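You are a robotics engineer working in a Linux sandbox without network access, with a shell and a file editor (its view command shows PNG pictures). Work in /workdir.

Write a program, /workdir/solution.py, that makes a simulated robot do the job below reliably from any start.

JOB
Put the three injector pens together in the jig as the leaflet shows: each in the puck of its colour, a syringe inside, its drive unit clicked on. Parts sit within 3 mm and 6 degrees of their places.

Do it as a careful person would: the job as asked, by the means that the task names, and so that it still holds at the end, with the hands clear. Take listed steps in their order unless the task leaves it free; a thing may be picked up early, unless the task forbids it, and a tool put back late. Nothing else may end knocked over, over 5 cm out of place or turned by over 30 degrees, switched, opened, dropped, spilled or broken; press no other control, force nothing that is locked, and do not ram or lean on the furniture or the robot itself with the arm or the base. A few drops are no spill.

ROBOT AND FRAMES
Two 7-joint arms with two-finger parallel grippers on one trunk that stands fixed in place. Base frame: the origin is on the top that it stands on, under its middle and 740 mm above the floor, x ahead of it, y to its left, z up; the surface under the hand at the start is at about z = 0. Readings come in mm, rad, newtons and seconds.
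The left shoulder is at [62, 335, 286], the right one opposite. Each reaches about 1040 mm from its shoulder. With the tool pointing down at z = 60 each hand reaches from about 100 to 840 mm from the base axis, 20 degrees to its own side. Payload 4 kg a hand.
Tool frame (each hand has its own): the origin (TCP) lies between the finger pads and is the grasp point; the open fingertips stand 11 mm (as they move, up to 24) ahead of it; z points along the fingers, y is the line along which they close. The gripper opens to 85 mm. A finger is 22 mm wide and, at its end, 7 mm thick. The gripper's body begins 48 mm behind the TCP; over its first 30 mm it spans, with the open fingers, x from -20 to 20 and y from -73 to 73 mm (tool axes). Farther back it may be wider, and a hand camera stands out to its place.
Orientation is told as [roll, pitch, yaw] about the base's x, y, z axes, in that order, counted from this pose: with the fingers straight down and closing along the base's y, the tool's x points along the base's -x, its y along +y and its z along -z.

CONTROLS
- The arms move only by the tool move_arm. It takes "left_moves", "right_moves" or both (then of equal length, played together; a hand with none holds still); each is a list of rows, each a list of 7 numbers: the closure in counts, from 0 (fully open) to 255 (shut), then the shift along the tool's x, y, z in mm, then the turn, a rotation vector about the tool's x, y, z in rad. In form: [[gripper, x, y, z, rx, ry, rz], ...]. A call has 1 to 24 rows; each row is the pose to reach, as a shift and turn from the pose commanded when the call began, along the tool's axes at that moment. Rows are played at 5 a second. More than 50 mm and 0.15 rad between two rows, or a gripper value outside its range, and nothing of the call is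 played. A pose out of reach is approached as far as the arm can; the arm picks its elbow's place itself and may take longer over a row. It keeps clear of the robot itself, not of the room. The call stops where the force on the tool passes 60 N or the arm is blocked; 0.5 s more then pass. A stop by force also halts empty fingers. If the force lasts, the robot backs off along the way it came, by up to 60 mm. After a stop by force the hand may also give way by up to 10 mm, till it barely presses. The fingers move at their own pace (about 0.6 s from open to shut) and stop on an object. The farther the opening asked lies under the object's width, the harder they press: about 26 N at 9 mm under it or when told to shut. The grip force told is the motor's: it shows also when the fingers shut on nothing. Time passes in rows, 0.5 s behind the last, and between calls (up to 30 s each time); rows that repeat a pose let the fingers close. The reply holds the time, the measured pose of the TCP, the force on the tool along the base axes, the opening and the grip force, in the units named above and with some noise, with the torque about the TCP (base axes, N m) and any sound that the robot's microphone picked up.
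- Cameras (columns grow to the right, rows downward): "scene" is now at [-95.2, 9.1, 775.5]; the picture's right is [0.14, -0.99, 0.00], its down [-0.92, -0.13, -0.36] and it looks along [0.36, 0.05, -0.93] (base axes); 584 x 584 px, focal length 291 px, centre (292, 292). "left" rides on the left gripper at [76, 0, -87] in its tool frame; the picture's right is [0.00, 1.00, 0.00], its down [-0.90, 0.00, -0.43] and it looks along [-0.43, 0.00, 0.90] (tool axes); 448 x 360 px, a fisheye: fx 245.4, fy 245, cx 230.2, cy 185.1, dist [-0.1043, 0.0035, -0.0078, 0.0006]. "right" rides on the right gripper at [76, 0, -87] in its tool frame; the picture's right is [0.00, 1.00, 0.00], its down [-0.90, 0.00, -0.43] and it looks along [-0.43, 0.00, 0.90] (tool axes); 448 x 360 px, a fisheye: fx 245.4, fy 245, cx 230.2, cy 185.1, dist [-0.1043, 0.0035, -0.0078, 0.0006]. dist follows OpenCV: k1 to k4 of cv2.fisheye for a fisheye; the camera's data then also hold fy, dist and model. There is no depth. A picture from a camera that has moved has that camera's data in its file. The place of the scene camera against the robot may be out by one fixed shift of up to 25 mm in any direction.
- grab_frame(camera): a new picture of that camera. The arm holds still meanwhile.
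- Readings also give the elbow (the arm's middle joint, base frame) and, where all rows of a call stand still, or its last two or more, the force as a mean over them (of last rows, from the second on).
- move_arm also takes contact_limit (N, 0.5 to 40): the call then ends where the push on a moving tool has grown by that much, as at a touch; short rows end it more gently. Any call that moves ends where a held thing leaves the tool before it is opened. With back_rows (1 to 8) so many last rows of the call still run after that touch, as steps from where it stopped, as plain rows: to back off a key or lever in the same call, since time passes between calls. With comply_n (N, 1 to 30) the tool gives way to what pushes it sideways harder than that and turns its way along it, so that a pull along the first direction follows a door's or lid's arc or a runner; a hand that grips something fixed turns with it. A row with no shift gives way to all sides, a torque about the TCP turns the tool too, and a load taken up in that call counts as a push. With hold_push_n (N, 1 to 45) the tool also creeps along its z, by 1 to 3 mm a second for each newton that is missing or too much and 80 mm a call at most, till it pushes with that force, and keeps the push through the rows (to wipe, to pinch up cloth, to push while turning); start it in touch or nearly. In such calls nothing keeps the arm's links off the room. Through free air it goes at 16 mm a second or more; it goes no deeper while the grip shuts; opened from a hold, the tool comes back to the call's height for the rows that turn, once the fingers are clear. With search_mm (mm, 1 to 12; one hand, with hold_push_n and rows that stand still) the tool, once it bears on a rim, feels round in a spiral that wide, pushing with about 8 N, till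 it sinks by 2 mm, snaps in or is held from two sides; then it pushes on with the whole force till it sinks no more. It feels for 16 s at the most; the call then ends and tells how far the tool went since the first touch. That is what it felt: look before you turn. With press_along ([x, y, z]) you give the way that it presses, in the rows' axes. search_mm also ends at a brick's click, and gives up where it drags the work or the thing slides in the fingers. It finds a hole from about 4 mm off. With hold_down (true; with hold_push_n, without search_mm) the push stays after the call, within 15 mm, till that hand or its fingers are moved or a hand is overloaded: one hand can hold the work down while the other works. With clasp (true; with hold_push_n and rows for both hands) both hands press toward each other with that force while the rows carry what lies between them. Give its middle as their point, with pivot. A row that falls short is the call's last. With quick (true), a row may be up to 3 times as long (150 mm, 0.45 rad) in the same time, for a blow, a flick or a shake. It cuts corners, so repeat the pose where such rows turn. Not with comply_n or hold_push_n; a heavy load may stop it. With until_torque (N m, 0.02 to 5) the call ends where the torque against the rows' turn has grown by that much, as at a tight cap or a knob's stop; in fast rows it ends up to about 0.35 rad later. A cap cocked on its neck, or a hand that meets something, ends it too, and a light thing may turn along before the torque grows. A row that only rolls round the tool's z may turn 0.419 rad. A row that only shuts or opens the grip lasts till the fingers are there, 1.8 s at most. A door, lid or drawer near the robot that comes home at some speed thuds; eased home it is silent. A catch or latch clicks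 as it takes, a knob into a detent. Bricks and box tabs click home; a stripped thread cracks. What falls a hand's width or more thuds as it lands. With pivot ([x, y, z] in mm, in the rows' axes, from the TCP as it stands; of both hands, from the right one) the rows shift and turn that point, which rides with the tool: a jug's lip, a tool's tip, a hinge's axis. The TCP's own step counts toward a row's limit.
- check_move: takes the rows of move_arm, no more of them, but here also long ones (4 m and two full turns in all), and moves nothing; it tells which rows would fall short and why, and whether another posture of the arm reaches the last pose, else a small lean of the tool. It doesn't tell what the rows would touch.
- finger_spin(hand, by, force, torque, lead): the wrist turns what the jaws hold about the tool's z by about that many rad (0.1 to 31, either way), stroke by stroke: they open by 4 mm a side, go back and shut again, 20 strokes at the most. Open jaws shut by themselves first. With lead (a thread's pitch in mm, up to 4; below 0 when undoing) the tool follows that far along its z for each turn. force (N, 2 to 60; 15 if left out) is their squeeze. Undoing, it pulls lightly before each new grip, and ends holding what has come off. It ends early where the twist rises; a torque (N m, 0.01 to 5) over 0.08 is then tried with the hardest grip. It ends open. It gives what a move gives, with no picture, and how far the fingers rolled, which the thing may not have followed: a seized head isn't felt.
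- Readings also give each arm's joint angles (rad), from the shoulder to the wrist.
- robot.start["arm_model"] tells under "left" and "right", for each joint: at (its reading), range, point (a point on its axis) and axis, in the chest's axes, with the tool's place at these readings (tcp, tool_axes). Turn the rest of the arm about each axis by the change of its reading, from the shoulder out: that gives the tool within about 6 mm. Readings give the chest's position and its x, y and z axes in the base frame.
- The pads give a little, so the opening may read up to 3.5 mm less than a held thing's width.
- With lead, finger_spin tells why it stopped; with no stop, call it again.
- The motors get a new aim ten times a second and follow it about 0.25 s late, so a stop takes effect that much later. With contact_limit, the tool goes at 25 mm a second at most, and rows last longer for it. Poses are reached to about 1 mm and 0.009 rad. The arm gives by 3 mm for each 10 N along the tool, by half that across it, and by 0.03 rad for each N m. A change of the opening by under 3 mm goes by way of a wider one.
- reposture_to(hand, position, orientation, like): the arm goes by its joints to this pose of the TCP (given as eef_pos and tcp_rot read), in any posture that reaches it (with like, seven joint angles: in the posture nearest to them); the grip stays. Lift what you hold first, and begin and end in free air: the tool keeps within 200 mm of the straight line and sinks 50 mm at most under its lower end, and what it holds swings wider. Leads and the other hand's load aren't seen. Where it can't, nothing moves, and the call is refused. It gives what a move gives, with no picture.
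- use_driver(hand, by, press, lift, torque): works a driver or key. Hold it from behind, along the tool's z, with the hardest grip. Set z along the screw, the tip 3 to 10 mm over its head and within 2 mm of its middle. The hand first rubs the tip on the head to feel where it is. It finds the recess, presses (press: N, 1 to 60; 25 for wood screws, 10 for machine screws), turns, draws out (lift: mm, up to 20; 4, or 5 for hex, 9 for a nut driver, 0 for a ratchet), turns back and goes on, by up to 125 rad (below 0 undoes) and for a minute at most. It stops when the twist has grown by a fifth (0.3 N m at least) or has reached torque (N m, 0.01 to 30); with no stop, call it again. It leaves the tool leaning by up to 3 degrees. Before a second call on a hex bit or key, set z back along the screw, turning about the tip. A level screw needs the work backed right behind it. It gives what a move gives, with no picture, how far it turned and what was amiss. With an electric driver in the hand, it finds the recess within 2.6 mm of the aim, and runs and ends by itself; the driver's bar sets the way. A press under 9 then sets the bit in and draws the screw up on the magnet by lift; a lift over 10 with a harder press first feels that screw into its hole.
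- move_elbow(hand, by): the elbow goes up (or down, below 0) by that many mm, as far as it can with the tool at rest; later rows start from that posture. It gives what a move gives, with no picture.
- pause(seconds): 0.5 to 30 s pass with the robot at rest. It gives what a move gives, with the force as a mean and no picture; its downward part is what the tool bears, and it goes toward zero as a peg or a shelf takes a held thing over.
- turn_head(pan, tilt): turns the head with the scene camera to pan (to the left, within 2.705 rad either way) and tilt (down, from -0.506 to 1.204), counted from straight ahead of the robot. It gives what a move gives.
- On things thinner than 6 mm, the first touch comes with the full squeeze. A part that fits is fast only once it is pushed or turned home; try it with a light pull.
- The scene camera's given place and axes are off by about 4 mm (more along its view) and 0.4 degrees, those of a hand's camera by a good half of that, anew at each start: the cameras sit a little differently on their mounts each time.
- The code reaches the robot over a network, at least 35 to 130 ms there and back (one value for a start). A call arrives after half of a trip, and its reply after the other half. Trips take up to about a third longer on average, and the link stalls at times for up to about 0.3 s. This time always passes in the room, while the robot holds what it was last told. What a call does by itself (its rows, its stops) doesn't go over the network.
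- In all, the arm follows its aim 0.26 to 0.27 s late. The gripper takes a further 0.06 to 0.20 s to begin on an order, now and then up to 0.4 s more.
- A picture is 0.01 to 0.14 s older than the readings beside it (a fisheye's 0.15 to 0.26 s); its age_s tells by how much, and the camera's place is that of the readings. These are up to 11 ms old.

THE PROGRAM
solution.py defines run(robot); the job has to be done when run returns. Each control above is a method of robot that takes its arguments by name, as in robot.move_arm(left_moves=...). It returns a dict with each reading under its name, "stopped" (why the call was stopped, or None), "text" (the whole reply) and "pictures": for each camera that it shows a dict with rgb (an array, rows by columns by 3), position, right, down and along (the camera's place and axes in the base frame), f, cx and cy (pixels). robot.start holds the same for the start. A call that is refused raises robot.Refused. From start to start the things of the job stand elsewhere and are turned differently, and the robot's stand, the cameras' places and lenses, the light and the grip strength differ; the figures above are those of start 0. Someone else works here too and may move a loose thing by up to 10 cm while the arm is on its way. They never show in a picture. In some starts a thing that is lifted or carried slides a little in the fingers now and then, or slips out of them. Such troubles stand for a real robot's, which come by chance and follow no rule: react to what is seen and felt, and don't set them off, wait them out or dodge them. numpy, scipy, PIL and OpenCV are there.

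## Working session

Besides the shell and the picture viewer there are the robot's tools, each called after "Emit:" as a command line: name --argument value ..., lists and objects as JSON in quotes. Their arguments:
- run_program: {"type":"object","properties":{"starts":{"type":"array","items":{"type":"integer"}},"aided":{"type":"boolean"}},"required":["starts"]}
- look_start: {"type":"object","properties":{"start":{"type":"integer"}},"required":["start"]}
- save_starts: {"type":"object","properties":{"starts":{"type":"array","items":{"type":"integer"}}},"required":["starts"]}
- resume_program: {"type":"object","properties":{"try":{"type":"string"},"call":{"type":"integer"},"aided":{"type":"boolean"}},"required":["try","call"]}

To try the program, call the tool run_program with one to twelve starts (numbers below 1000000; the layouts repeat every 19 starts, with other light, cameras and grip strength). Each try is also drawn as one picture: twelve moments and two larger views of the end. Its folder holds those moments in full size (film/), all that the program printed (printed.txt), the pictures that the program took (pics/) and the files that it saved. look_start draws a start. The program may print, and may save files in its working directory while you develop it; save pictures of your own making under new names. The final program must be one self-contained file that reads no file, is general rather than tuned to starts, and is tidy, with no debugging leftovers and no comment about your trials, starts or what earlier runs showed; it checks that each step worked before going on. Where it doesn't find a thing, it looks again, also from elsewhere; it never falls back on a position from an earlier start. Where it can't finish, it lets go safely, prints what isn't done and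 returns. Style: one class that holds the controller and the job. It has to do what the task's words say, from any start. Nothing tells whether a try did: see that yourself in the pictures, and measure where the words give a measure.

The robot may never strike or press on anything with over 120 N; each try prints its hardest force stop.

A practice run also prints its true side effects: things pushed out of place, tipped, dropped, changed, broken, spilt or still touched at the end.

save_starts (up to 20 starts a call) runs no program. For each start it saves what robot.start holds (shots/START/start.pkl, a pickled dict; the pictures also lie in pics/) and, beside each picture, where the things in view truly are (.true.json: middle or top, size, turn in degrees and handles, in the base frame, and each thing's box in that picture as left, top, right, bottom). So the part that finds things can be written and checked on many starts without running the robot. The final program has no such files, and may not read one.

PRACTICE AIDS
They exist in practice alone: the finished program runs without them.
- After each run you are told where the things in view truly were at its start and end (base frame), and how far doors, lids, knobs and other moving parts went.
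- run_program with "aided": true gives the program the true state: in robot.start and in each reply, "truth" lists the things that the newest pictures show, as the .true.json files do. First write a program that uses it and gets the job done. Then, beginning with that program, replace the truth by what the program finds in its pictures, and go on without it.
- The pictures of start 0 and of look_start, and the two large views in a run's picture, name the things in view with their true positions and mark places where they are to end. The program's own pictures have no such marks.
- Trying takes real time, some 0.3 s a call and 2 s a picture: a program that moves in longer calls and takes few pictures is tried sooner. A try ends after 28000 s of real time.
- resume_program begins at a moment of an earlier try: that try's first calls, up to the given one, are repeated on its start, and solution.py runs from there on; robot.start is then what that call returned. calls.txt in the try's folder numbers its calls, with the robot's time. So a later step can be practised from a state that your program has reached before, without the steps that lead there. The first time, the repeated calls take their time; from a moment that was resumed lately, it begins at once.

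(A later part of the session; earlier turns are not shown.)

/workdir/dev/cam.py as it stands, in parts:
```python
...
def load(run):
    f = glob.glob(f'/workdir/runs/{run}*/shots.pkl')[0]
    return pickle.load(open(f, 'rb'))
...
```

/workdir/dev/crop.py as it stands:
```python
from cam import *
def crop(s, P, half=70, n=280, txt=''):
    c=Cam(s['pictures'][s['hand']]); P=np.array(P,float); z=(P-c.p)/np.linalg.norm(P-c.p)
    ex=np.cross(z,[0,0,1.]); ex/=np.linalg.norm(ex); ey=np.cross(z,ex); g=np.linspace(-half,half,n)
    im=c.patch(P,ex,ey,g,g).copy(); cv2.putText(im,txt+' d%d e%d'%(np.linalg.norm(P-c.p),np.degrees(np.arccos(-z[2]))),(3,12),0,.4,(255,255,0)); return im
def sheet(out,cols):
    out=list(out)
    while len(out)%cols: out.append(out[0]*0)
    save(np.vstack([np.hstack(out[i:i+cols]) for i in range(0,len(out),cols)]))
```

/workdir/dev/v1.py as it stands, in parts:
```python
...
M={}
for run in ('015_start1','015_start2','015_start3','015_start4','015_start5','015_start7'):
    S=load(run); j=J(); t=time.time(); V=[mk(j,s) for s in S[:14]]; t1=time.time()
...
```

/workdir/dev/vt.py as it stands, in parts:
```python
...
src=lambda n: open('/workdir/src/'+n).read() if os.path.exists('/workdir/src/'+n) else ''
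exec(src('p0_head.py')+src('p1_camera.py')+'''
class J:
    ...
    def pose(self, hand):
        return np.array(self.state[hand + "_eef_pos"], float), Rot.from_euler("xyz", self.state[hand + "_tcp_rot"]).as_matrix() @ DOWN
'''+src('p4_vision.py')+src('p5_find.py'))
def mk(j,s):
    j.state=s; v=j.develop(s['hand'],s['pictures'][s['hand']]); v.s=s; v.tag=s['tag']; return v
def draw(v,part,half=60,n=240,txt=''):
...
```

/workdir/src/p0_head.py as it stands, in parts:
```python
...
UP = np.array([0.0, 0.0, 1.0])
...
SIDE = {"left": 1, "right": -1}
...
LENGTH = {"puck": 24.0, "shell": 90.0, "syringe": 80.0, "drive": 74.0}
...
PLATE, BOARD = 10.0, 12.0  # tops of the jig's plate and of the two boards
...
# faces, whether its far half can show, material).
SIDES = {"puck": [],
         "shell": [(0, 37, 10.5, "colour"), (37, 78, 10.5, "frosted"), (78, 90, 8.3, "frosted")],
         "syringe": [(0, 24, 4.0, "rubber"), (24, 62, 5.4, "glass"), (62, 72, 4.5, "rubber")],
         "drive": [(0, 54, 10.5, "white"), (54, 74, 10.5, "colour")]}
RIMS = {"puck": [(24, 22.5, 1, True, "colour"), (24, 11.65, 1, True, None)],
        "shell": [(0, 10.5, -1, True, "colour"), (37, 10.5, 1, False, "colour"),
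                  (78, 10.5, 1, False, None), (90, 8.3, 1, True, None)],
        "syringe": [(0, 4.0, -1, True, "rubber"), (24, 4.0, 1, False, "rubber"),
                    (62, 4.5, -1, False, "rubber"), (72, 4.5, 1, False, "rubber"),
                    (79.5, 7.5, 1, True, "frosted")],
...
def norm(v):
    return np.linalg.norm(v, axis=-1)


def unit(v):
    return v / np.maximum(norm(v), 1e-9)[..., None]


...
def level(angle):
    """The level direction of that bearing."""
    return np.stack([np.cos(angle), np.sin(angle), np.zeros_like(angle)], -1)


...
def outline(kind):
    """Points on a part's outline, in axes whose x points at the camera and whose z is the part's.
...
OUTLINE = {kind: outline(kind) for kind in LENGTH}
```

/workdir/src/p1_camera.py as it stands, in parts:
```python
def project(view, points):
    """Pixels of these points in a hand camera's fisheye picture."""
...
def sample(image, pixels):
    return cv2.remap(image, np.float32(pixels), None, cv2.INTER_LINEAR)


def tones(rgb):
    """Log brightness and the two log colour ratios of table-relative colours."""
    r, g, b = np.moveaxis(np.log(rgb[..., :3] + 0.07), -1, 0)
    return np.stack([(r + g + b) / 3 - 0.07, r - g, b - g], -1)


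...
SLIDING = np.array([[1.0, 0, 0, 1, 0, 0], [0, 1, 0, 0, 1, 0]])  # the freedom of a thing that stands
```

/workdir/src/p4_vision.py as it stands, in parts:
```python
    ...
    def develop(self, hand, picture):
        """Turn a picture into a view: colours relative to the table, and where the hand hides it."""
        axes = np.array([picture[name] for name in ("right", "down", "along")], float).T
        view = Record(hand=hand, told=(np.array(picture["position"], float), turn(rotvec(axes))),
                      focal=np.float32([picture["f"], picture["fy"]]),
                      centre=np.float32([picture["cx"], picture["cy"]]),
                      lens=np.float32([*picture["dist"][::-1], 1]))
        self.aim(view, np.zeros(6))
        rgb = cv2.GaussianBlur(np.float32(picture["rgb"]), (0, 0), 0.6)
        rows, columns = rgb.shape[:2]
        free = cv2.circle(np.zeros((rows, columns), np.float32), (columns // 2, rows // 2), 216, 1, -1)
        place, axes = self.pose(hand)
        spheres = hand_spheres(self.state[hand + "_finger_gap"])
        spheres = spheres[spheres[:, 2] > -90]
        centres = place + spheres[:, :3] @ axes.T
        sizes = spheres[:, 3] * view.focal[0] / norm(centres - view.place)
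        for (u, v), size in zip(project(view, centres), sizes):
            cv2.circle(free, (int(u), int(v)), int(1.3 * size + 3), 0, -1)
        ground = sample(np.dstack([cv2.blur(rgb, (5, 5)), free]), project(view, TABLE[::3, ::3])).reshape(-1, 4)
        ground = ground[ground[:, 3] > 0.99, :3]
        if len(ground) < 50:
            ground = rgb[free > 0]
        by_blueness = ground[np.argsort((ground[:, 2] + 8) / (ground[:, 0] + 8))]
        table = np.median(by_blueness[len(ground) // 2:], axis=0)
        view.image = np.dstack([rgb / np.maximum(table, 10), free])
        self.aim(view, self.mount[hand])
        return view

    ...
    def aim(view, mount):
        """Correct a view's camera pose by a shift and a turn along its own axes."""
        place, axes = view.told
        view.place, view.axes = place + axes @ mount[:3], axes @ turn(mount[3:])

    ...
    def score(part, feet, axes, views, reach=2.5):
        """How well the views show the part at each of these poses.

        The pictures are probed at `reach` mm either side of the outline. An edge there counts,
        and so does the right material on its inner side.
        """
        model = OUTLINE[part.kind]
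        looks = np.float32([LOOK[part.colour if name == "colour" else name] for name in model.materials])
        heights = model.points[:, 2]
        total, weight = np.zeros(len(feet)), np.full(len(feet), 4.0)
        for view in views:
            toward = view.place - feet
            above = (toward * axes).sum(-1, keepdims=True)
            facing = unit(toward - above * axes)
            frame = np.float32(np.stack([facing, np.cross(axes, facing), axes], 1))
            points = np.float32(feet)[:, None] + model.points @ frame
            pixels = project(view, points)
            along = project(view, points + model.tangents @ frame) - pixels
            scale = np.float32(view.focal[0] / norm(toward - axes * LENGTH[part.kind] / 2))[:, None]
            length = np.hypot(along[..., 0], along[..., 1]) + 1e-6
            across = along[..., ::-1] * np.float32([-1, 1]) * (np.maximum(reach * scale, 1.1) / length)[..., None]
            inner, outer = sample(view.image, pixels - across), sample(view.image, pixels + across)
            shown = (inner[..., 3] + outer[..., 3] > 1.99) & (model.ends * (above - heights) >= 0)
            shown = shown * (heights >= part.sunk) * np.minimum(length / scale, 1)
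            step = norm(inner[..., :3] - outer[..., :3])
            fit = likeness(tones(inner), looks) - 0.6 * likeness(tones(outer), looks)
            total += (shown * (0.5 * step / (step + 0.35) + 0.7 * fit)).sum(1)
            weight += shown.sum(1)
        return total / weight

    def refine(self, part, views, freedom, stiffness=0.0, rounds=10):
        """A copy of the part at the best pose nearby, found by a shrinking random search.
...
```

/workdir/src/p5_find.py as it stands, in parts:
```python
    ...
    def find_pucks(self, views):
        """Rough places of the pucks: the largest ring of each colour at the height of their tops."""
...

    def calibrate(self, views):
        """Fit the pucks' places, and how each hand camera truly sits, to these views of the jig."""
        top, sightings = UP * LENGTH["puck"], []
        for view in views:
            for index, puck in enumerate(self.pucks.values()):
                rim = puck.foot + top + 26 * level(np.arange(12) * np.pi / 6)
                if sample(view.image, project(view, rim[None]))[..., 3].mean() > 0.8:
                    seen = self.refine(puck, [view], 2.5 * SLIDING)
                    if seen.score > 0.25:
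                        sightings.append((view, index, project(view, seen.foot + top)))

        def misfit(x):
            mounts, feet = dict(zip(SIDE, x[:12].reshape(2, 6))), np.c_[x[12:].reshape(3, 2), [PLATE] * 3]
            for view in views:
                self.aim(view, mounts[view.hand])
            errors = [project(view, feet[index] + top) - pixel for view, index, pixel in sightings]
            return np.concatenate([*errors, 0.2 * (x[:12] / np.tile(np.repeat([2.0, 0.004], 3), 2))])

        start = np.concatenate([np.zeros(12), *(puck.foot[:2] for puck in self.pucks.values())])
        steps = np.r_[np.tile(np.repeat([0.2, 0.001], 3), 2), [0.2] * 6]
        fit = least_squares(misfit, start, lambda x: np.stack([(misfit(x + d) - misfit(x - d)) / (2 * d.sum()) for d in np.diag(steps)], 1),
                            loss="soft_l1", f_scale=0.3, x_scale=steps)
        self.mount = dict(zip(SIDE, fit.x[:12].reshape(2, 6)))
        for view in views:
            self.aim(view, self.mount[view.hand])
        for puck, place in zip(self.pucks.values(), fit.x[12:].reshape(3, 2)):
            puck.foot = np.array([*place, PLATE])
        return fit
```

View /tmp/a.png

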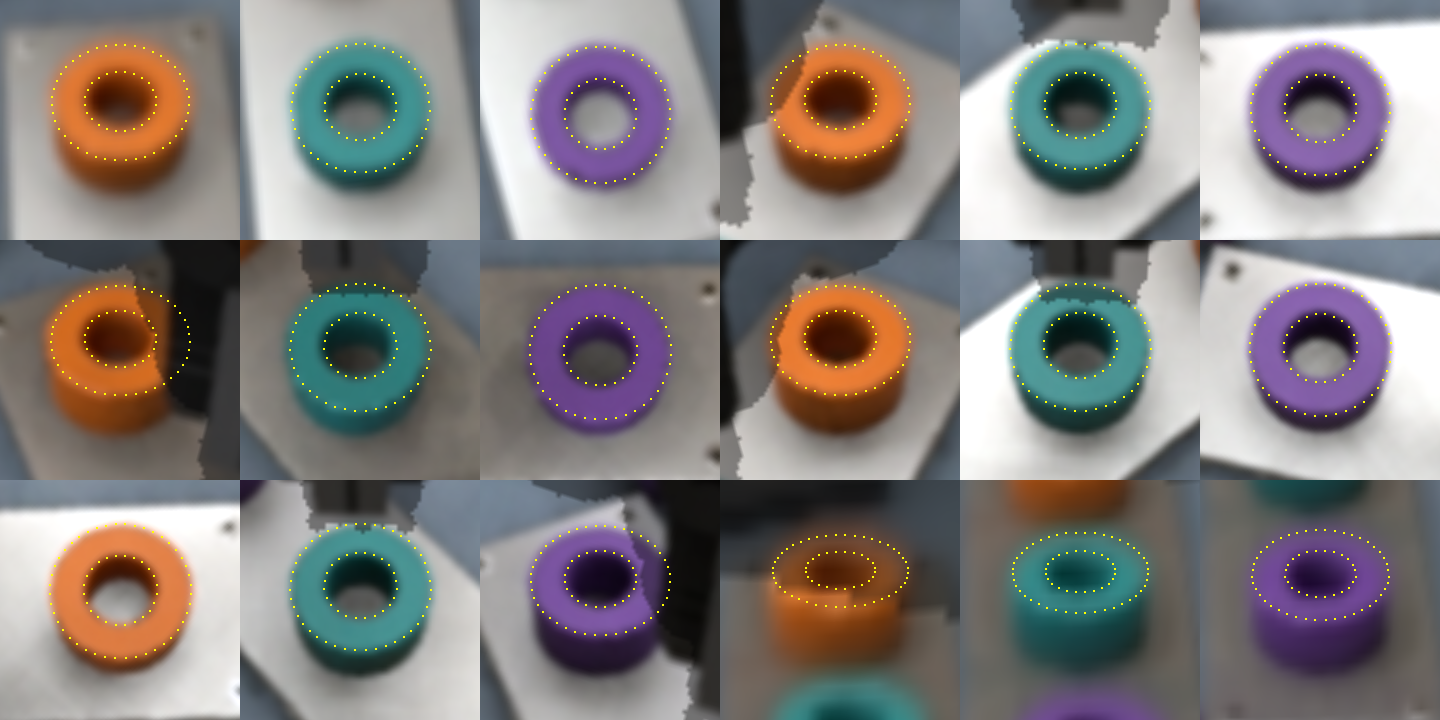

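```bash
cd /workdir/dev; cat > v2.py <<'E'
from vt import *
M=pickle.load(open('mounts.pkl','rb'))
for run in ('015_start3','015_start7'):
    S=load(run); j=J(); j.mount,j.pucks=M[run]; V=[mk(j,s) for s in S[:14]]
    for v in V:
        o=[]
        for p in j.pucks.values():
            r=[j.refine(p,[v],2.5*SLIDING) for _ in range(3)]; d=np.array([q.foot-p.foot for q in r])[:,:2]
            o.append(f"{d.mean(0)} sd{d.std(0).max():.2f} s{r[0].score:.2f}" if r[0].score>.25 else '-')
        print(v.hand[0],v.tag[:2],*o, v.s['pictures'][v.hand]['age_s'])
E
python v2.py
```

```text
l su [ 0.22 -2.31] sd0.03 s0.46 [-0.25 -0.89] sd0.02 s0.45 [ 0.29 -0.13] sd0.06 s0.46 0.248
l su [1.04 2.28] sd0.02 s0.38 [-1.65  0.7 ] sd0.02 s0.39 [-0.14  0.75] sd0.03 s0.45 0.236
l su [ 0.21 -0.72] sd0.01 s0.40 [-1.57  0.13] sd1.13 s0.35 [ 1.62 -0.56] sd0.01 s0.39 0.235
l ca [-1.15  0.51] sd0.24 s0.36 [0.13 0.03] sd0.02 s0.44 [-0.09  0.36] sd0.01 s0.39 0.246
l ca [0.84 1.37] sd0.01 s0.49 [0.31 0.86] sd0.02 s0.41 [ 0.93 -0.07] sd0.01 s0.45 0.247
l ca - [ 0.29 -0.45] sd0.02 s0.41 [-0.32 -0.03] sd0.00 s0.44 0.23
l ca [ 0.04 -0.12] sd0.01 s0.41 [ 0.39 -0.2 ] sd0.19 s0.44 [0.28 0.16] sd0.02 s0.49 0.246
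r su [-1.18 -2.86] sd0.02 s0.34 [0.31 0.33] sd0.04 s0.46 [0.32 0.54] sd0.02 s0.46 0.199
r su [2.08 0.11] sd0.02 s0.37 [-0.28 -1.12] sd0.01 s0.45 [-0.78 -0.03] sd0.02 s0.39 0.208
r su [ 0.33 -2.35] sd0.33 s0.36 [0.58 2.1 ] sd0.01 s0.40 [-0.61  0.27] sd0.02 s0.40 0.209
r ca [-0.65  0.  ] sd0.01 s0.39 [-1.11  0.55] sd0.02 s0.43 [-3.4  -0.39] sd0.02 s0.45 0.217
r ca [-0.09 -0.9 ] sd0.01 s0.43 [-0.51 -0.55] sd0.01 s0.44 [-0.21 -0.15] sd0.01 s0.45 0.195
r ca [-0.24  0.04] sd0.01 s0.41 [-0.52 -0.22] sd0.01 s0.38 [-1.82 -0.3 ] sd0.00 s0.42 0.221
r ca [-0.1  0.4] sd0.01 s0.49 [-0.81  0.46] sd0.02 s0.40 [-0.13 -0.27] sd0.01 s0.47 0.214
l su [ 0.4  -0.52] sd0.07 s0.45 [ 0.12 -0.02] sd0.01 s0.44 [ 0.05 -0.22] sd0.02 s0.45 0.191
l su [-1.16  0.15] sd0.02 s0.41 [-0.87  2.5 ] sd2.36 s0.36 [0.31 0.83] sd0.01 s0.45 0.194
l su [0.53 1.4 ] sd0.03 s0.47 [ 0.26 -0.56] sd0.02 s0.44 [-0.27 -1.7 ] sd0.56 s0.36 0.184
l ca [-2.01  0.16] sd0.03 s0.45 [ 1.16 -0.6 ] sd0.28 s0.41 [0.22 0.42] sd0.03 s0.42 0.19
l ca [-0.12  1.78] sd0.01 s0.50 [-0.97  1.09] sd0.01 s0.39 [-0.46  0.52] sd0.01 s0.45 0.213
l ca [-0.71  0.34] sd0.02 s0.47 [-0.27  1.2 ] sd0.06 s0.39 [ 0.   -0.11] sd0.02 s0.47 0.211
l ca [1.17 0.51] sd0.01 s0.47 [0.95 1.54] sd0.02 s0.38 [-1.44  0.85] sd0.01 s0.48 0.212
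r su [  1.54 -18.72] sd0.29 s0.41 [-0.17 -2.29] sd0.04 s0.45 [-0.13  0.38] sd0.02 s0.46 0.218
r su [0.14 2.  ] sd0.04 s0.51 [ 0.15 -0.06] sd0.01 s0.46 [ 0.06 -0.91] sd0.03 s0.47 0.235
r su [-0.05 -0.47] sd0.02 s0.47 [-1.12 -0.94] sd0.01 s0.42 [-0.15 -1.  ] sd0.02 s0.37 0.241
r ca [0.33 0.55] sd0.01 s0.46 [0.5  1.37] sd0.02 s0.45 [-2.6   0.77] sd0.01 s0.47 0.246
r ca [-0.1   0.26] sd0.01 s0.50 [ 0.27 -0.72] sd0.01 s0.43 [ 0.77 -0.37] sd0.01 s0.48 0.22
r ca [ 0.47 -0.3 ] sd0.00 s0.49 [0.79 0.99] sd0.01 s0.39 [-1.95  0.45] sd0.01 s0.47 0.218
r ca [ 0.1  -0.19] sd0.01 s0.53 [-0.6  -0.37] sd0.01 s0.42 [-0.64 -0.59] sd0.02 s0.48 0.22
```

```bash
cd /workdir/dev; cat > v3.py <<'E'
import vt
from vt import *
TR={'015_start1':(370,-50),'015_start2':(320,-100),'015_start3':(320,0),'015_start4':(320,0),'015_start5':(220,0),'015_start7':(370,50)}
D={r:load(r)[:14] for r in TR}
M=pickle.load(open('mounts.pkl','rb'))
base=src('p4_vision.py')
def variant(name,sides,rims,rep=()):
    SIDES['puck']=sides; RIMS['puck']=rims; OUTLINE['puck']=outline('puck'); s=base
    for a,b in rep: assert a in s; s=s.replace(a,b)
    exec('class K(J):\n'+s,vt.__dict__); E=[];F=[]
    for run in TR:
        j=vt.K(); V=[mk(j,s) for s in D[run]]; j.pucks=pickle.loads(pickle.dumps(M[run][1]))
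        f=j.calibrate(V); E.append(f.x[12:].reshape(3,2)-TR[run]-np.array([[0,85],[0,0],[0,-85]])); F.append(f.fun[:-12])
    F=np.concatenate(F); print(name,len(F),'med',np.median(abs(F)).round(3),'p90',np.percentile(abs(F),90).round(2),'err rms',np.sqrt(np.mean(np.square(E))).round(2),np.abs(E).max().round(2))
top=(24,22.5,1,True,'colour'); inner=(24,11.65,1,True,None); bot=(0,22.5,-1,False,'colour'); side=[(0,24,22.5,'colour')]
nomat=[("0.7 * fit","0.7 * min(1, (reach / 2) ** 2) * fit")]
lin=[("step / (step + 0.35)","2 * step / (step + 1.5)")]
sq=[("step / (step + 0.35)","step ** 2 / (step ** 2 + 0.04)")]
thr=[]
import re
fs=src('p5_find.py').replace("seen.score > 0.25","seen.score > 0.15"); exec('class J(J):\n'+fs,vt.__dict__)
variant('top',[],[top,inner],nomat)
variant('all',side,[top,inner,bot])
variant('all nomat',side,[top,inner,bot],nomat)
variant('outer nomat',side,[top,bot],nomat)
variant('all nomat lin',side,[top,inner,bot],nomat+lin)
variant('all nomat sq',side,[top,inner,bot],nomat+sq)
variant('all nomat sharp',side,[top,inner,bot],nomat+[("(0, 0), 0.6","(0, 0), 0.3"),("scale, 1.1","scale, 0.7")])
E
python v3.py
```

```text
top 414 med 0.112 p90 0.36 err rms 0.71 1.33
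all 414 med 0.165 p90 0.56 err rms 0.73 1.51
all nomat 414 med 0.099 p90 0.33 err rms 0.7 1.22
outer nomat 414 med 0.12 p90 0.38 err rms 0.68 1.18
all nomat lin 414 med 0.084 p90 0.31 err rms 0.69 1.17
all nomat sq 414 med 0.138 p90 0.39 err rms 0.71 1.29
all nomat sharp 414 med 0.094 p90 0.34 err rms 0.69 1.24
```

```bash
cd /workdir/src; python - <<'E'
s=open('p0_head.py').read()
s=s.replace('SIDES = {"puck": [],','SIDES = {"puck": [(0, 24, 22.5, "colour")],').replace('"puck": [(24, 22.5, 1, True, "colour"),','"puck": [(0, 22.5, -1, False, "colour"), (24, 22.5, 1, True, "colour"),')
open('p0_head.py','w').write(s)
s=open('p4_vision.py').read()
s=s.replace("0.5 * step / (step + 0.35) + 0.7 * fit","step / (step + 1.5) + 0.7 * min(1, (reach / 2) ** 2) * fit")
open('p4_vision.py','w').write(s)
s=open('p5_find.py').read()
s=s.replace("        return fit\n","        self.sightings = sightings\n        return fit\n")
open('p5_find.py','w').write(s)
E
cd ../dev; cat > v4.py <<'E'
from vt import *
TR={'015_start1':(370,-50),'015_start2':(320,-100),'015_start3':(320,0),'015_start4':(320,0),'015_start5':(220,0),'015_start7':(370,50)}
M={}
for run in TR:
    j=J(); V=[mk(j,s) for s in load(run)[:14]]; j.find_pucks([v for v in V if v.tag=='survey']); j.calibrate(V); f=j.calibrate(V); M[run]=(j.mount,j.pucks)
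    T=np.array(TR[run])+np.array([[0,85],[0,0],[0,-85]]); print(run,(f.x[12:].reshape(3,2)-T).ravel(),'rms',np.median(abs(f.fun)).round(3))
    def mis(x,mode):
        for v in V:
            k=0 if v.hand=='left' else 1; j.aim(v,x[6*k:6*k+6]*[1,1,1,.002,.002,.002]); v.focal=np.array([245.4,245])*(1+x[12+k]*.01)
            v.place=v.place+(x[14+3*k:17+3*k] if mode else 0)
        return np.concatenate([project(v,np.r_[T[i],34])-px for v,i,px in j.sightings]+[x[:14]*.1,x[14:]*.05])
    for mode in (0,1):
        r=least_squares(lambda x:mis(x,mode),np.zeros(20),jac=lambda x:np.stack([(mis(x+d,mode)-mis(x-d,mode))/.4 for d in np.eye(20)*.2],1),loss='soft_l1',f_scale=.3); print('    ',np.median(abs(r.fun[:-20])).round(3),r.x)
pickle.dump(M,open('mounts.pkl','wb'))
E
python v4.py
```

```text
015_start1 [ 1.07 -0.41  0.99 -0.27  0.92 -0.47] rms 0.068
     0.129 [ 1.4   0.85  3.8  -2.86 -1.81  0.12 -0.21  0.56 -0.94  0.46 -2.15  0.12 -0.37  0.02  0.    0.    0.    0.    0.    0.  ]
     0.085 [-0.65  1.25  2.11 -0.76  1.11  0.21 -0.14  0.7  -0.26  1.09 -1.63  0.15  0.13 -0.16 -1.21  0.38  0.03 -0.45  0.4  -0.08]
015_start2 [-0.76 -0.07 -0.79 -0.06 -0.89 -0.1 ] rms 0.107
     0.128 [-1.79  2.69 -1.19  0.25  3.41  0.54  0.56 -0.8   4.83 -0.22  0.53 -1.48  0.17 -0.16  0.    0.    0.    0.    0.    0.  ]
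     0.08 [-1.08  1.86 -1.66 -1.65  2.88  1.08  0.02 -0.15  2.93 -0.54  0.77 -1.51  0.26 -0.06  1.01  0.34  0.45  0.65 -0.22 -1.38]
015_start3 [ 0.68 -0.44  0.71 -0.53  0.67 -0.51] rms 0.086
     0.16 [ 1.17 -0.8   3.43 -2.93 -3.6  -0.93  0.2  -0.41 -0.38 -1.31  0.66 -1.07 -0.35 -0.06  0.    0.    0.    0.    0.    0.  ]
     0.066 [-0.5   0.02  1.48 -0.71 -1.07 -0.98 -0.21  0.6   0.2   0.06  1.76 -0.64  0.1  -0.34 -0.96  0.48 -0.23 -0.36  0.57 -0.77]
015_start4 [-0.98  0.38 -1.14  0.66 -1.15  0.53] rms 0.108
     0.144 [-0.54  1.17 -0.32  0.44  6.61 -0.99  0.75  0.94  2.65 -0.6  -0.53  1.    0.85 -0.25  0.    0.    0.    0.    0.    0.  ]
     0.066 [ 1.75  1.53  1.66 -0.99  3.25 -0.9   0.15  1.68  1.13 -0.91  0.09  0.79  0.17 -0.3   1.33 -0.69 -0.98  0.78 -0.17 -1.57]
015_start5 [-0.95  0.07 -0.92  0.27 -0.98  0.46] rms 0.09
     0.133 [-1.07  1.81 -1.92 -1.98  4.47 -1.36  3.02 -0.43 -0.26  0.55  0.62  0.97  0.27 -0.14  0.    0.    0.    0.    0.    0.  ]
     0.063 [ 0.57  1.95 -2.22 -3.11  2.67 -0.98  2.59 -0.18 -1.6   0.2   0.75  0.57  0.23 -0.06  1.28 -0.18 -0.06  0.71 -0.33 -0.71]
015_start7 [-0.01  0.92 -0.04  1.08 -0.07  1.03] rms 0.086
     0.098 [-2.33 -0.74  1.62 -2.3   2.47  0.56  0.35 -0.56  3.21 -0.21  3.23 -0.88  0.34 -0.49  0.    0.    0.    0.    0.    0.  ]
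     0.047 [-2.49  1.39  2.63  0.16  1.09  0.37  0.55 -0.4   1.92 -0.13  2.36 -1.01  0.05 -0.33  0.09 -1.4  -0.62  0.02 -0.56 -0.71]
```

```bash
cd /workdir/src; python - <<'E'
s=open('p5_find.py').read()
a=s.index("    def calibrate(")
s=s[:a]+'''    def calibrate(self, hand, views):
        """Fit how this hand's camera truly sits, and the pucks' places, to its views of the jig."""
        top, sightings = UP * LENGTH["puck"], []
        for view in views:
            for index, puck in enumerate(self.pucks.values()):
                rim = puck.foot + top + 26 * level(np.arange(12) * np.pi / 6)
                clear = sample(view.image, project(view, rim[None]))[..., 3].mean() > 0.8
                if clear and unit(view.place - puck.foot)[2] > 0.65:
                    seen = self.refine(puck, [view], 3 * SLIDING)
                    if seen.score > 0.2:
                        sightings.append((view, index, project(view, seen.foot + top)))
        usual = np.repeat([2.0, 0.004], 3)

        def misfit(x):
            feet = np.c_[x[6:].reshape(3, 2), [PLATE] * 3]
            for view in views:
                self.aim(view, x[:6] * usual)
            errors = [project(view, feet[index] + top) - pixel for view, index, pixel in sightings]
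            return np.concatenate([*errors, 0.12 * x[:6]])

        def slopes(x):
            return np.stack([(misfit(x + step) - misfit(x - step)) / 0.4 for step in 0.2 * np.eye(12)], 1)

        start = np.concatenate([np.zeros(6), *(puck.foot[:2] for puck in self.pucks.values())])
        fit = least_squares(misfit, start, slopes, loss="soft_l1", f_scale=0.2)
        self.mount[hand] = fit.x[:6] * usual
        for view in views:
            self.aim(view, self.mount[hand])
        for puck, place in zip(self.pucks.values(), fit.x[6:].reshape(3, 2)):
            puck.foot = np.array([*place, PLATE])
        return fit
'''
open('p5_find.py','w').write(s)
E
cd ../dev; cat > v5.py <<'E'
from vt import *
M={}
for run in ('015_start1','015_start2','015_start3','015_start4','015_start5','015_start7'):
    j=J(); V=[mk(j,s) for s in load(run)[:14]]; j.find_pucks([v for v in V if v.tag=='survey'])
    for h in SIDE:
        f=j.calibrate(h,[v for v in V if v.hand==h]); print(run,h,len(f.fun),np.median(abs(f.fun)).round(3),f.x[:3]*2,f.x[3:6]*.23,f.x[6:])
    M[run]=(j.mount,j.pucks)
pickle.dump(M,open('mounts.pkl','wb'))
E
python v5.py; cat >> vt.py <<'E'
def frompart(t):
    kind=[k for k in ('shell','syringe','drive') if k in t['name']][0]; c=np.array(t['centre'],float)
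    foot=c-UP*LENGTH[kind]/2
    return Record(kind=kind,colour=t['name'].split()[0] if kind!='syringe' else None,foot=foot,axis=UP,sunk={'shell':16,'syringe':38,'drive':0}[kind] if abs(foot[2]-12)<1.5 else 0,tilt=t.get('tilt',0),name=t['name'])
def parts(s): return [frompart(t) for t in s['truth'] if abs(t['centre'][1])<620 and any(k in t['name'] for k in ('pen shell','pen syringe')) or t['name'].endswith('drive unit')]
def setup(run):
    j=J(); j.mount,j.pucks=pickle.load(open('/workdir/dev/mounts.pkl','rb'))[run]; return j,load(run)
E
cat > v6.py <<'E'
from vt import *
out=[]
for run in ('015_start3','015_start7'):
    j,S=setup(run); done=set()
    for s in S:
        tag=s['tag'].split()[0]
        if tag not in ('hover','at','over'): continue
        name=' '.join(s['tag'].split()[1:]); v=mk(j,s); p=j.pose(s['hand'])[0]
        q=min([q for q in parts(s) if q.name==name],key=lambda q:norm((q.foot-p)[:2]))
        if (q.kind,tag) in done: continue
        done.add((q.kind,tag)); r=j.refine(q,[v],2*SLIDING); out.append(draw(v,r,50,280,f"{tag} {r.score:.2f} {(r.foot-q.foot)[:2]}"))
sheet(out,6)
E
python v6.py
```

```text
015_start1 left 40 0.076 [-0.39  1.32  2.26] [-0.09  0.07  0.02] [ 371.24   34.63  371.27  -50.18  371.16 -135.49]
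015_start1 right 42 0.063 [-0.07  0.62 -0.9 ] [ 0.1  -0.2   0.05] [ 370.53   34.52  370.35  -50.41  370.24 -135.61]
015_start2 left 36 0.055 [-1.    2.02 -0.75] [-0.18  0.31  0.13] [ 319.02  -15.43  318.95 -100.26  319.03 -185.25]
015_start2 right 42 0.068 [ 0.23 -1.01  3.87] [-0.17  0.06 -0.17] [ 319.39  -14.84  319.31  -99.85  319.26 -184.8 ]
015_start3 left 40 0.054 [-0.46  0.05  2.03] [-0.07 -0.14 -0.09] [321.03  84.63 320.93  -0.56 320.9  -85.42]
015_start3 right 40 0.063 [ 0.11  0.13 -0.34] [-0.03  0.13 -0.1 ] [320.35  84.54 320.36  -0.57 320.44 -85.59]
015_start4 left 38 0.052 [1.81 0.88 3.26] [-0.19  0.37 -0.1 ] [318.72  85.5  318.63   0.76 318.63 -84.3 ]
015_start4 right 38 0.073 [0.8  0.6  1.55] [-0.21 -0.11  0.08] [319.33  85.2  319.25   0.45 319.24 -84.96]
015_start5 left 36 0.048 [ 0.71  1.92 -0.84] [-0.35  0.29 -0.11] [218.86  84.91 218.83   0.28 218.66 -84.68]
015_start5 right 34 0.052 [ 2.83 -0.69 -0.71] [-0.02  0.04  0.03] [219.2   85.21 219.32   0.34 219.41 -84.5 ]
015_start7 left 40 0.041 [-2.46  1.27  3.44] [0.03 0.13 0.06] [369.98 136.3  369.99  51.34 369.83 -33.55]
015_start7 right 40 0.064 [ 0.83 -0.8   0.87] [-0.06  0.22 -0.11] [370.02 135.79 370.03  50.55 369.91 -34.68]
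```

View /tmp/a.png

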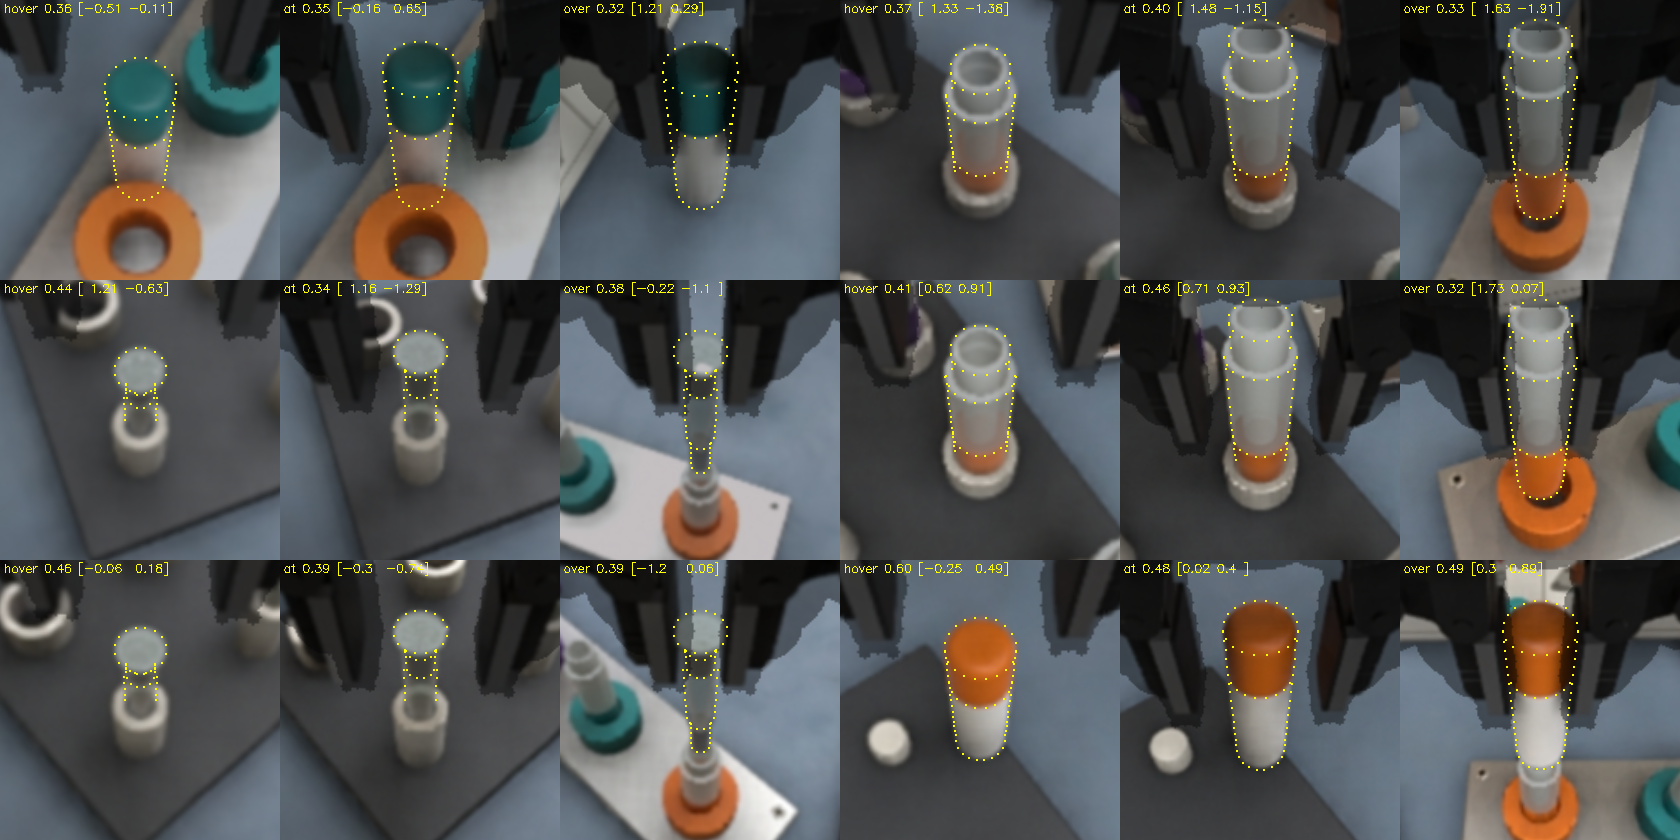

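```bash
cd /workdir/dev; cat > v7.py <<'E'
from vt import *
import collections
OBS=collections.defaultdict(list)
for run in ('015_start1','015_start2','015_start3','015_start4','015_start5','015_start7'):
    j,S=setup(run); V=[mk(j,s) for s in S if s['hand']!='scene']
    start={}
    for v in V[:14]:
        for q in parts(v.s):
            if q.tilt<5: start[tuple(q.foot.round(-1))]=q
    for q in start.values():
        for h in SIDE:
            vs=[v for v in V if v.hand==h and norm(v.place-q.foot)<340 and v.tag.split()[0] in ('calib','high','hover','at','placed') and any(norm(r.foot-q.foot)<1.5 for r in parts(v.s))]
            if len(vs)<4: continue
            az=[np.arctan2(*(v.place-q.foot)[1::-1]) for v in vs]
            if norm(level(np.array(az)).mean(0))>.9: continue
            r=j.refine(q,vs,2*SLIDING,rounds=7); OBS[q.kind].append((r,vs))
    for v in V:
        if v.tag.startswith('lifted') and 'drive' not in v.tag:
            p=j.pose.__func__(Record(state=v.s),v.hand)[0]; q=min(parts(v.s),key=lambda q:norm((q.foot-p)[:2])); q.sunk=0
            OBS['held '+q.kind].append((j.refine(q,[v],2*SLIDING,rounds=7),[v]))
def test(key,sides,rims):
    kind=key.split()[-1]; SIDES['t']=sides; RIMS['t']=rims; OUTLINE['t']=outline('t'); LENGTH['t']=LENGTH[kind]
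    return np.mean([J.score(Record(kind='t',colour=r.colour,sunk=r.sunk),r.foot[None],UP[None],vs,.4)[0] for r,vs in OBS[key][:12]])
for key in OBS:
    kind=key.split()[-1]; print(key,len(OBS[key]))
    for h,r,e,w,m in RIMS[kind]+([(90,6.3,1,True,None)] if kind=='shell' else []):
        hs=h+np.arange(-5,5.1,1); a=[test(key,[],[(x,r,e,w,m)]) for x in hs]; hb=hs[np.argmax(a)]
        rs=r+np.arange(-1.2,.9,.3); b=[test(key,[],[(hb,x,e,w,m)]) for x in rs]; print('  rim',h,r,'->',hb,rs[np.argmax(b)].round(1),(np.array(a)*100).astype(int))
    for lo,hi,r,m in SIDES[kind]:
        rs=r+np.arange(-1.2,.9,.2); b=[test(key,[(lo,hi,x,m)],[]) for x in rs]; T=[]
        for q,vs in OBS[key]:
            for v in vs:
                f=unit((v.place-q.foot)*(1,1,0)); P=q.foot+UP*np.linspace(max(lo+3,q.sunk+3),hi-3,4)[:,None,None]+(np.cross(UP,f)*.7*np.array([[1],[-1]])+f*.7)*r
                x=sample(v.image,project(v,P)).reshape(-1,4); T.append(tones(x[x[:,3]>.99]))
        T=np.vstack(T); print('  side',lo,hi,r,'->',rs[np.argmax(b)].round(1),round(max(b),2),m,np.percentile(T,[15,50,85],axis=0).T.ravel() if m!='colour' else '')
E
python v7.py
```

```text
shell 19
  rim 0 10.5 -> -5.0 9.3 [0 0 0 0 0 0 0 0 0 0 0]
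  rim 37 10.5 -> 38.0 10.5 [ 8  8  9 10 13 15 16 16 14 12 11]
  rim 78 10.5 -> 78.0 10.5 [10 11 13 16 19 22 20 16 16 15 14]
  rim 90 8.3 -> 90.0 8.0 [ 9 10 11 13 15 17 15 12 11 10  9]
  rim 90 6.3 -> 92.0 6.9 [ 9  9  9 10 11 13 14 15 14 13 10]
  side 0 37 10.5 -> 10.5 0.21 colour 
  side 37 78 10.5 -> 10.7 0.23 frosted [-0.27 -0.12 -0.02  0.08  0.12  0.23 -0.18 -0.14 -0.08]
  side 78 90 8.3 -> 8.3 0.15 frosted [-0.17 -0.02  0.08  0.1   0.11  0.12 -0.14 -0.13 -0.12]
syringe 17
  rim 0 4.0 -> -5.0 2.8 [0 0 0 0 0 0 0 0 0 0 0]
  rim 24 4.0 -> 19.0 2.8 [0 0 0 0 0 0 0 0 0 0 0]
  rim 62 4.5 -> 63.0 4.8 [10 10 10 11 12 14 14 13 12 11 11]
  rim 72 4.5 -> 74.0 5.4 [11 11 11 12 13 14 15 15 15 14 10]
  rim 79.5 7.5 -> 79.5 7.2 [14 16 19 23 27 29 28 23 19 15 13]
  side 0 24 4.0 -> 2.8 0.0 rubber [-0.32 -0.12  0.29  0.11  0.14  0.16 -0.18 -0.16 -0.13]
  side 24 62 5.4 -> 5.4 0.19 glass [-0.33 -0.21 -0.07  0.09  0.12  0.14 -0.17 -0.15 -0.11]
  side 62 72 4.5 -> 5.3 0.16 rubber [-0.51 -0.35  0.21  0.08  0.11  0.14 -0.16 -0.14 -0.12]
drive 20
  rim 0 10.5 -> 2.0 10.5 [ 0  0  0  0  0 14 15 15 15 15 14]
  rim 54 10.5 -> 54.0 10.5 [14 17 20 24 26 27 25 23 20 18 16]
  rim 74 10.5 -> 72.0 10.2 [15 16 17 18 18 16 14 13 12 11 10]
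  side 0 54 10.5 -> 10.5 0.2 white [-0.31 -0.06  0.17  0.07  0.12  0.16 -0.15 -0.11 -0.07]
  side 54 74 10.5 -> 10.3 0.23 colour 
held shell 18
  rim 0 10.5 -> 0.0 10.5 [ 0  0  0  0  0 14 14 12 11  9  8]
  rim 37 10.5 -> 37.0 10.5 [ 2  1  2  6 10 12 11  7  4  1  1]
  rim 78 10.5 -> 78.0 10.5 [ 0  0  0  1  6 11  4  7  9  3  1]
  rim 90 8.3 -> 93.0 8.9 [2 3 4 4 4 6 4 6 8 4 1]
  rim 90 6.3 -> 90.0 6.0 [ 1  2  4  7  8 10 10  5  3  1  1]
  side 0 37 10.5 -> 10.7 0.08 colour 
  side 37 78 10.5 -> 10.1 0.0 frosted [-0.38 -0.24 -0.14  0.09  0.14  0.2  -0.17 -0.13 -0.09]
  side 78 90 8.3 -> 7.5 0.02 frosted [-0.12  0.03  0.14  0.09  0.11  0.12 -0.14 -0.13 -0.11]
held syringe 16
  rim 0 4.0 -> 2.0 4.6 [0 0 0 0 0 7 7 7 7 7 7]
  rim 24 4.0 -> 22.0 4.6 [5 6 6 6 6 6 5 4 4 4 4]
  rim 62 4.5 -> 62.0 4.5 [3 3 4 5 7 8 7 6 5 4 4]
  rim 72 4.5 -> 74.0 4.5 [ 4  4  4  5  6  9 11 11 10  5  3]
  rim 79.5 7.5 -> 79.5 7.5 [ 4  4  6 11 14 15 10  7  5  3  4]
  side 0 24 4.0 -> 4.0 0.1 rubber [-0.57 -0.42 -0.28  0.1   0.12  0.15 -0.16 -0.12 -0.09]
  side 24 62 5.4 -> 5.2 0.1 glass [-0.4  -0.24 -0.08  0.09  0.12  0.14 -0.15 -0.13 -0.1 ]
  side 62 72 4.5 -> 3.7 0.04 rubber [-0.68 -0.42 -0.28  0.12  0.13  0.14 -0.16 -0.15 -0.14]
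```

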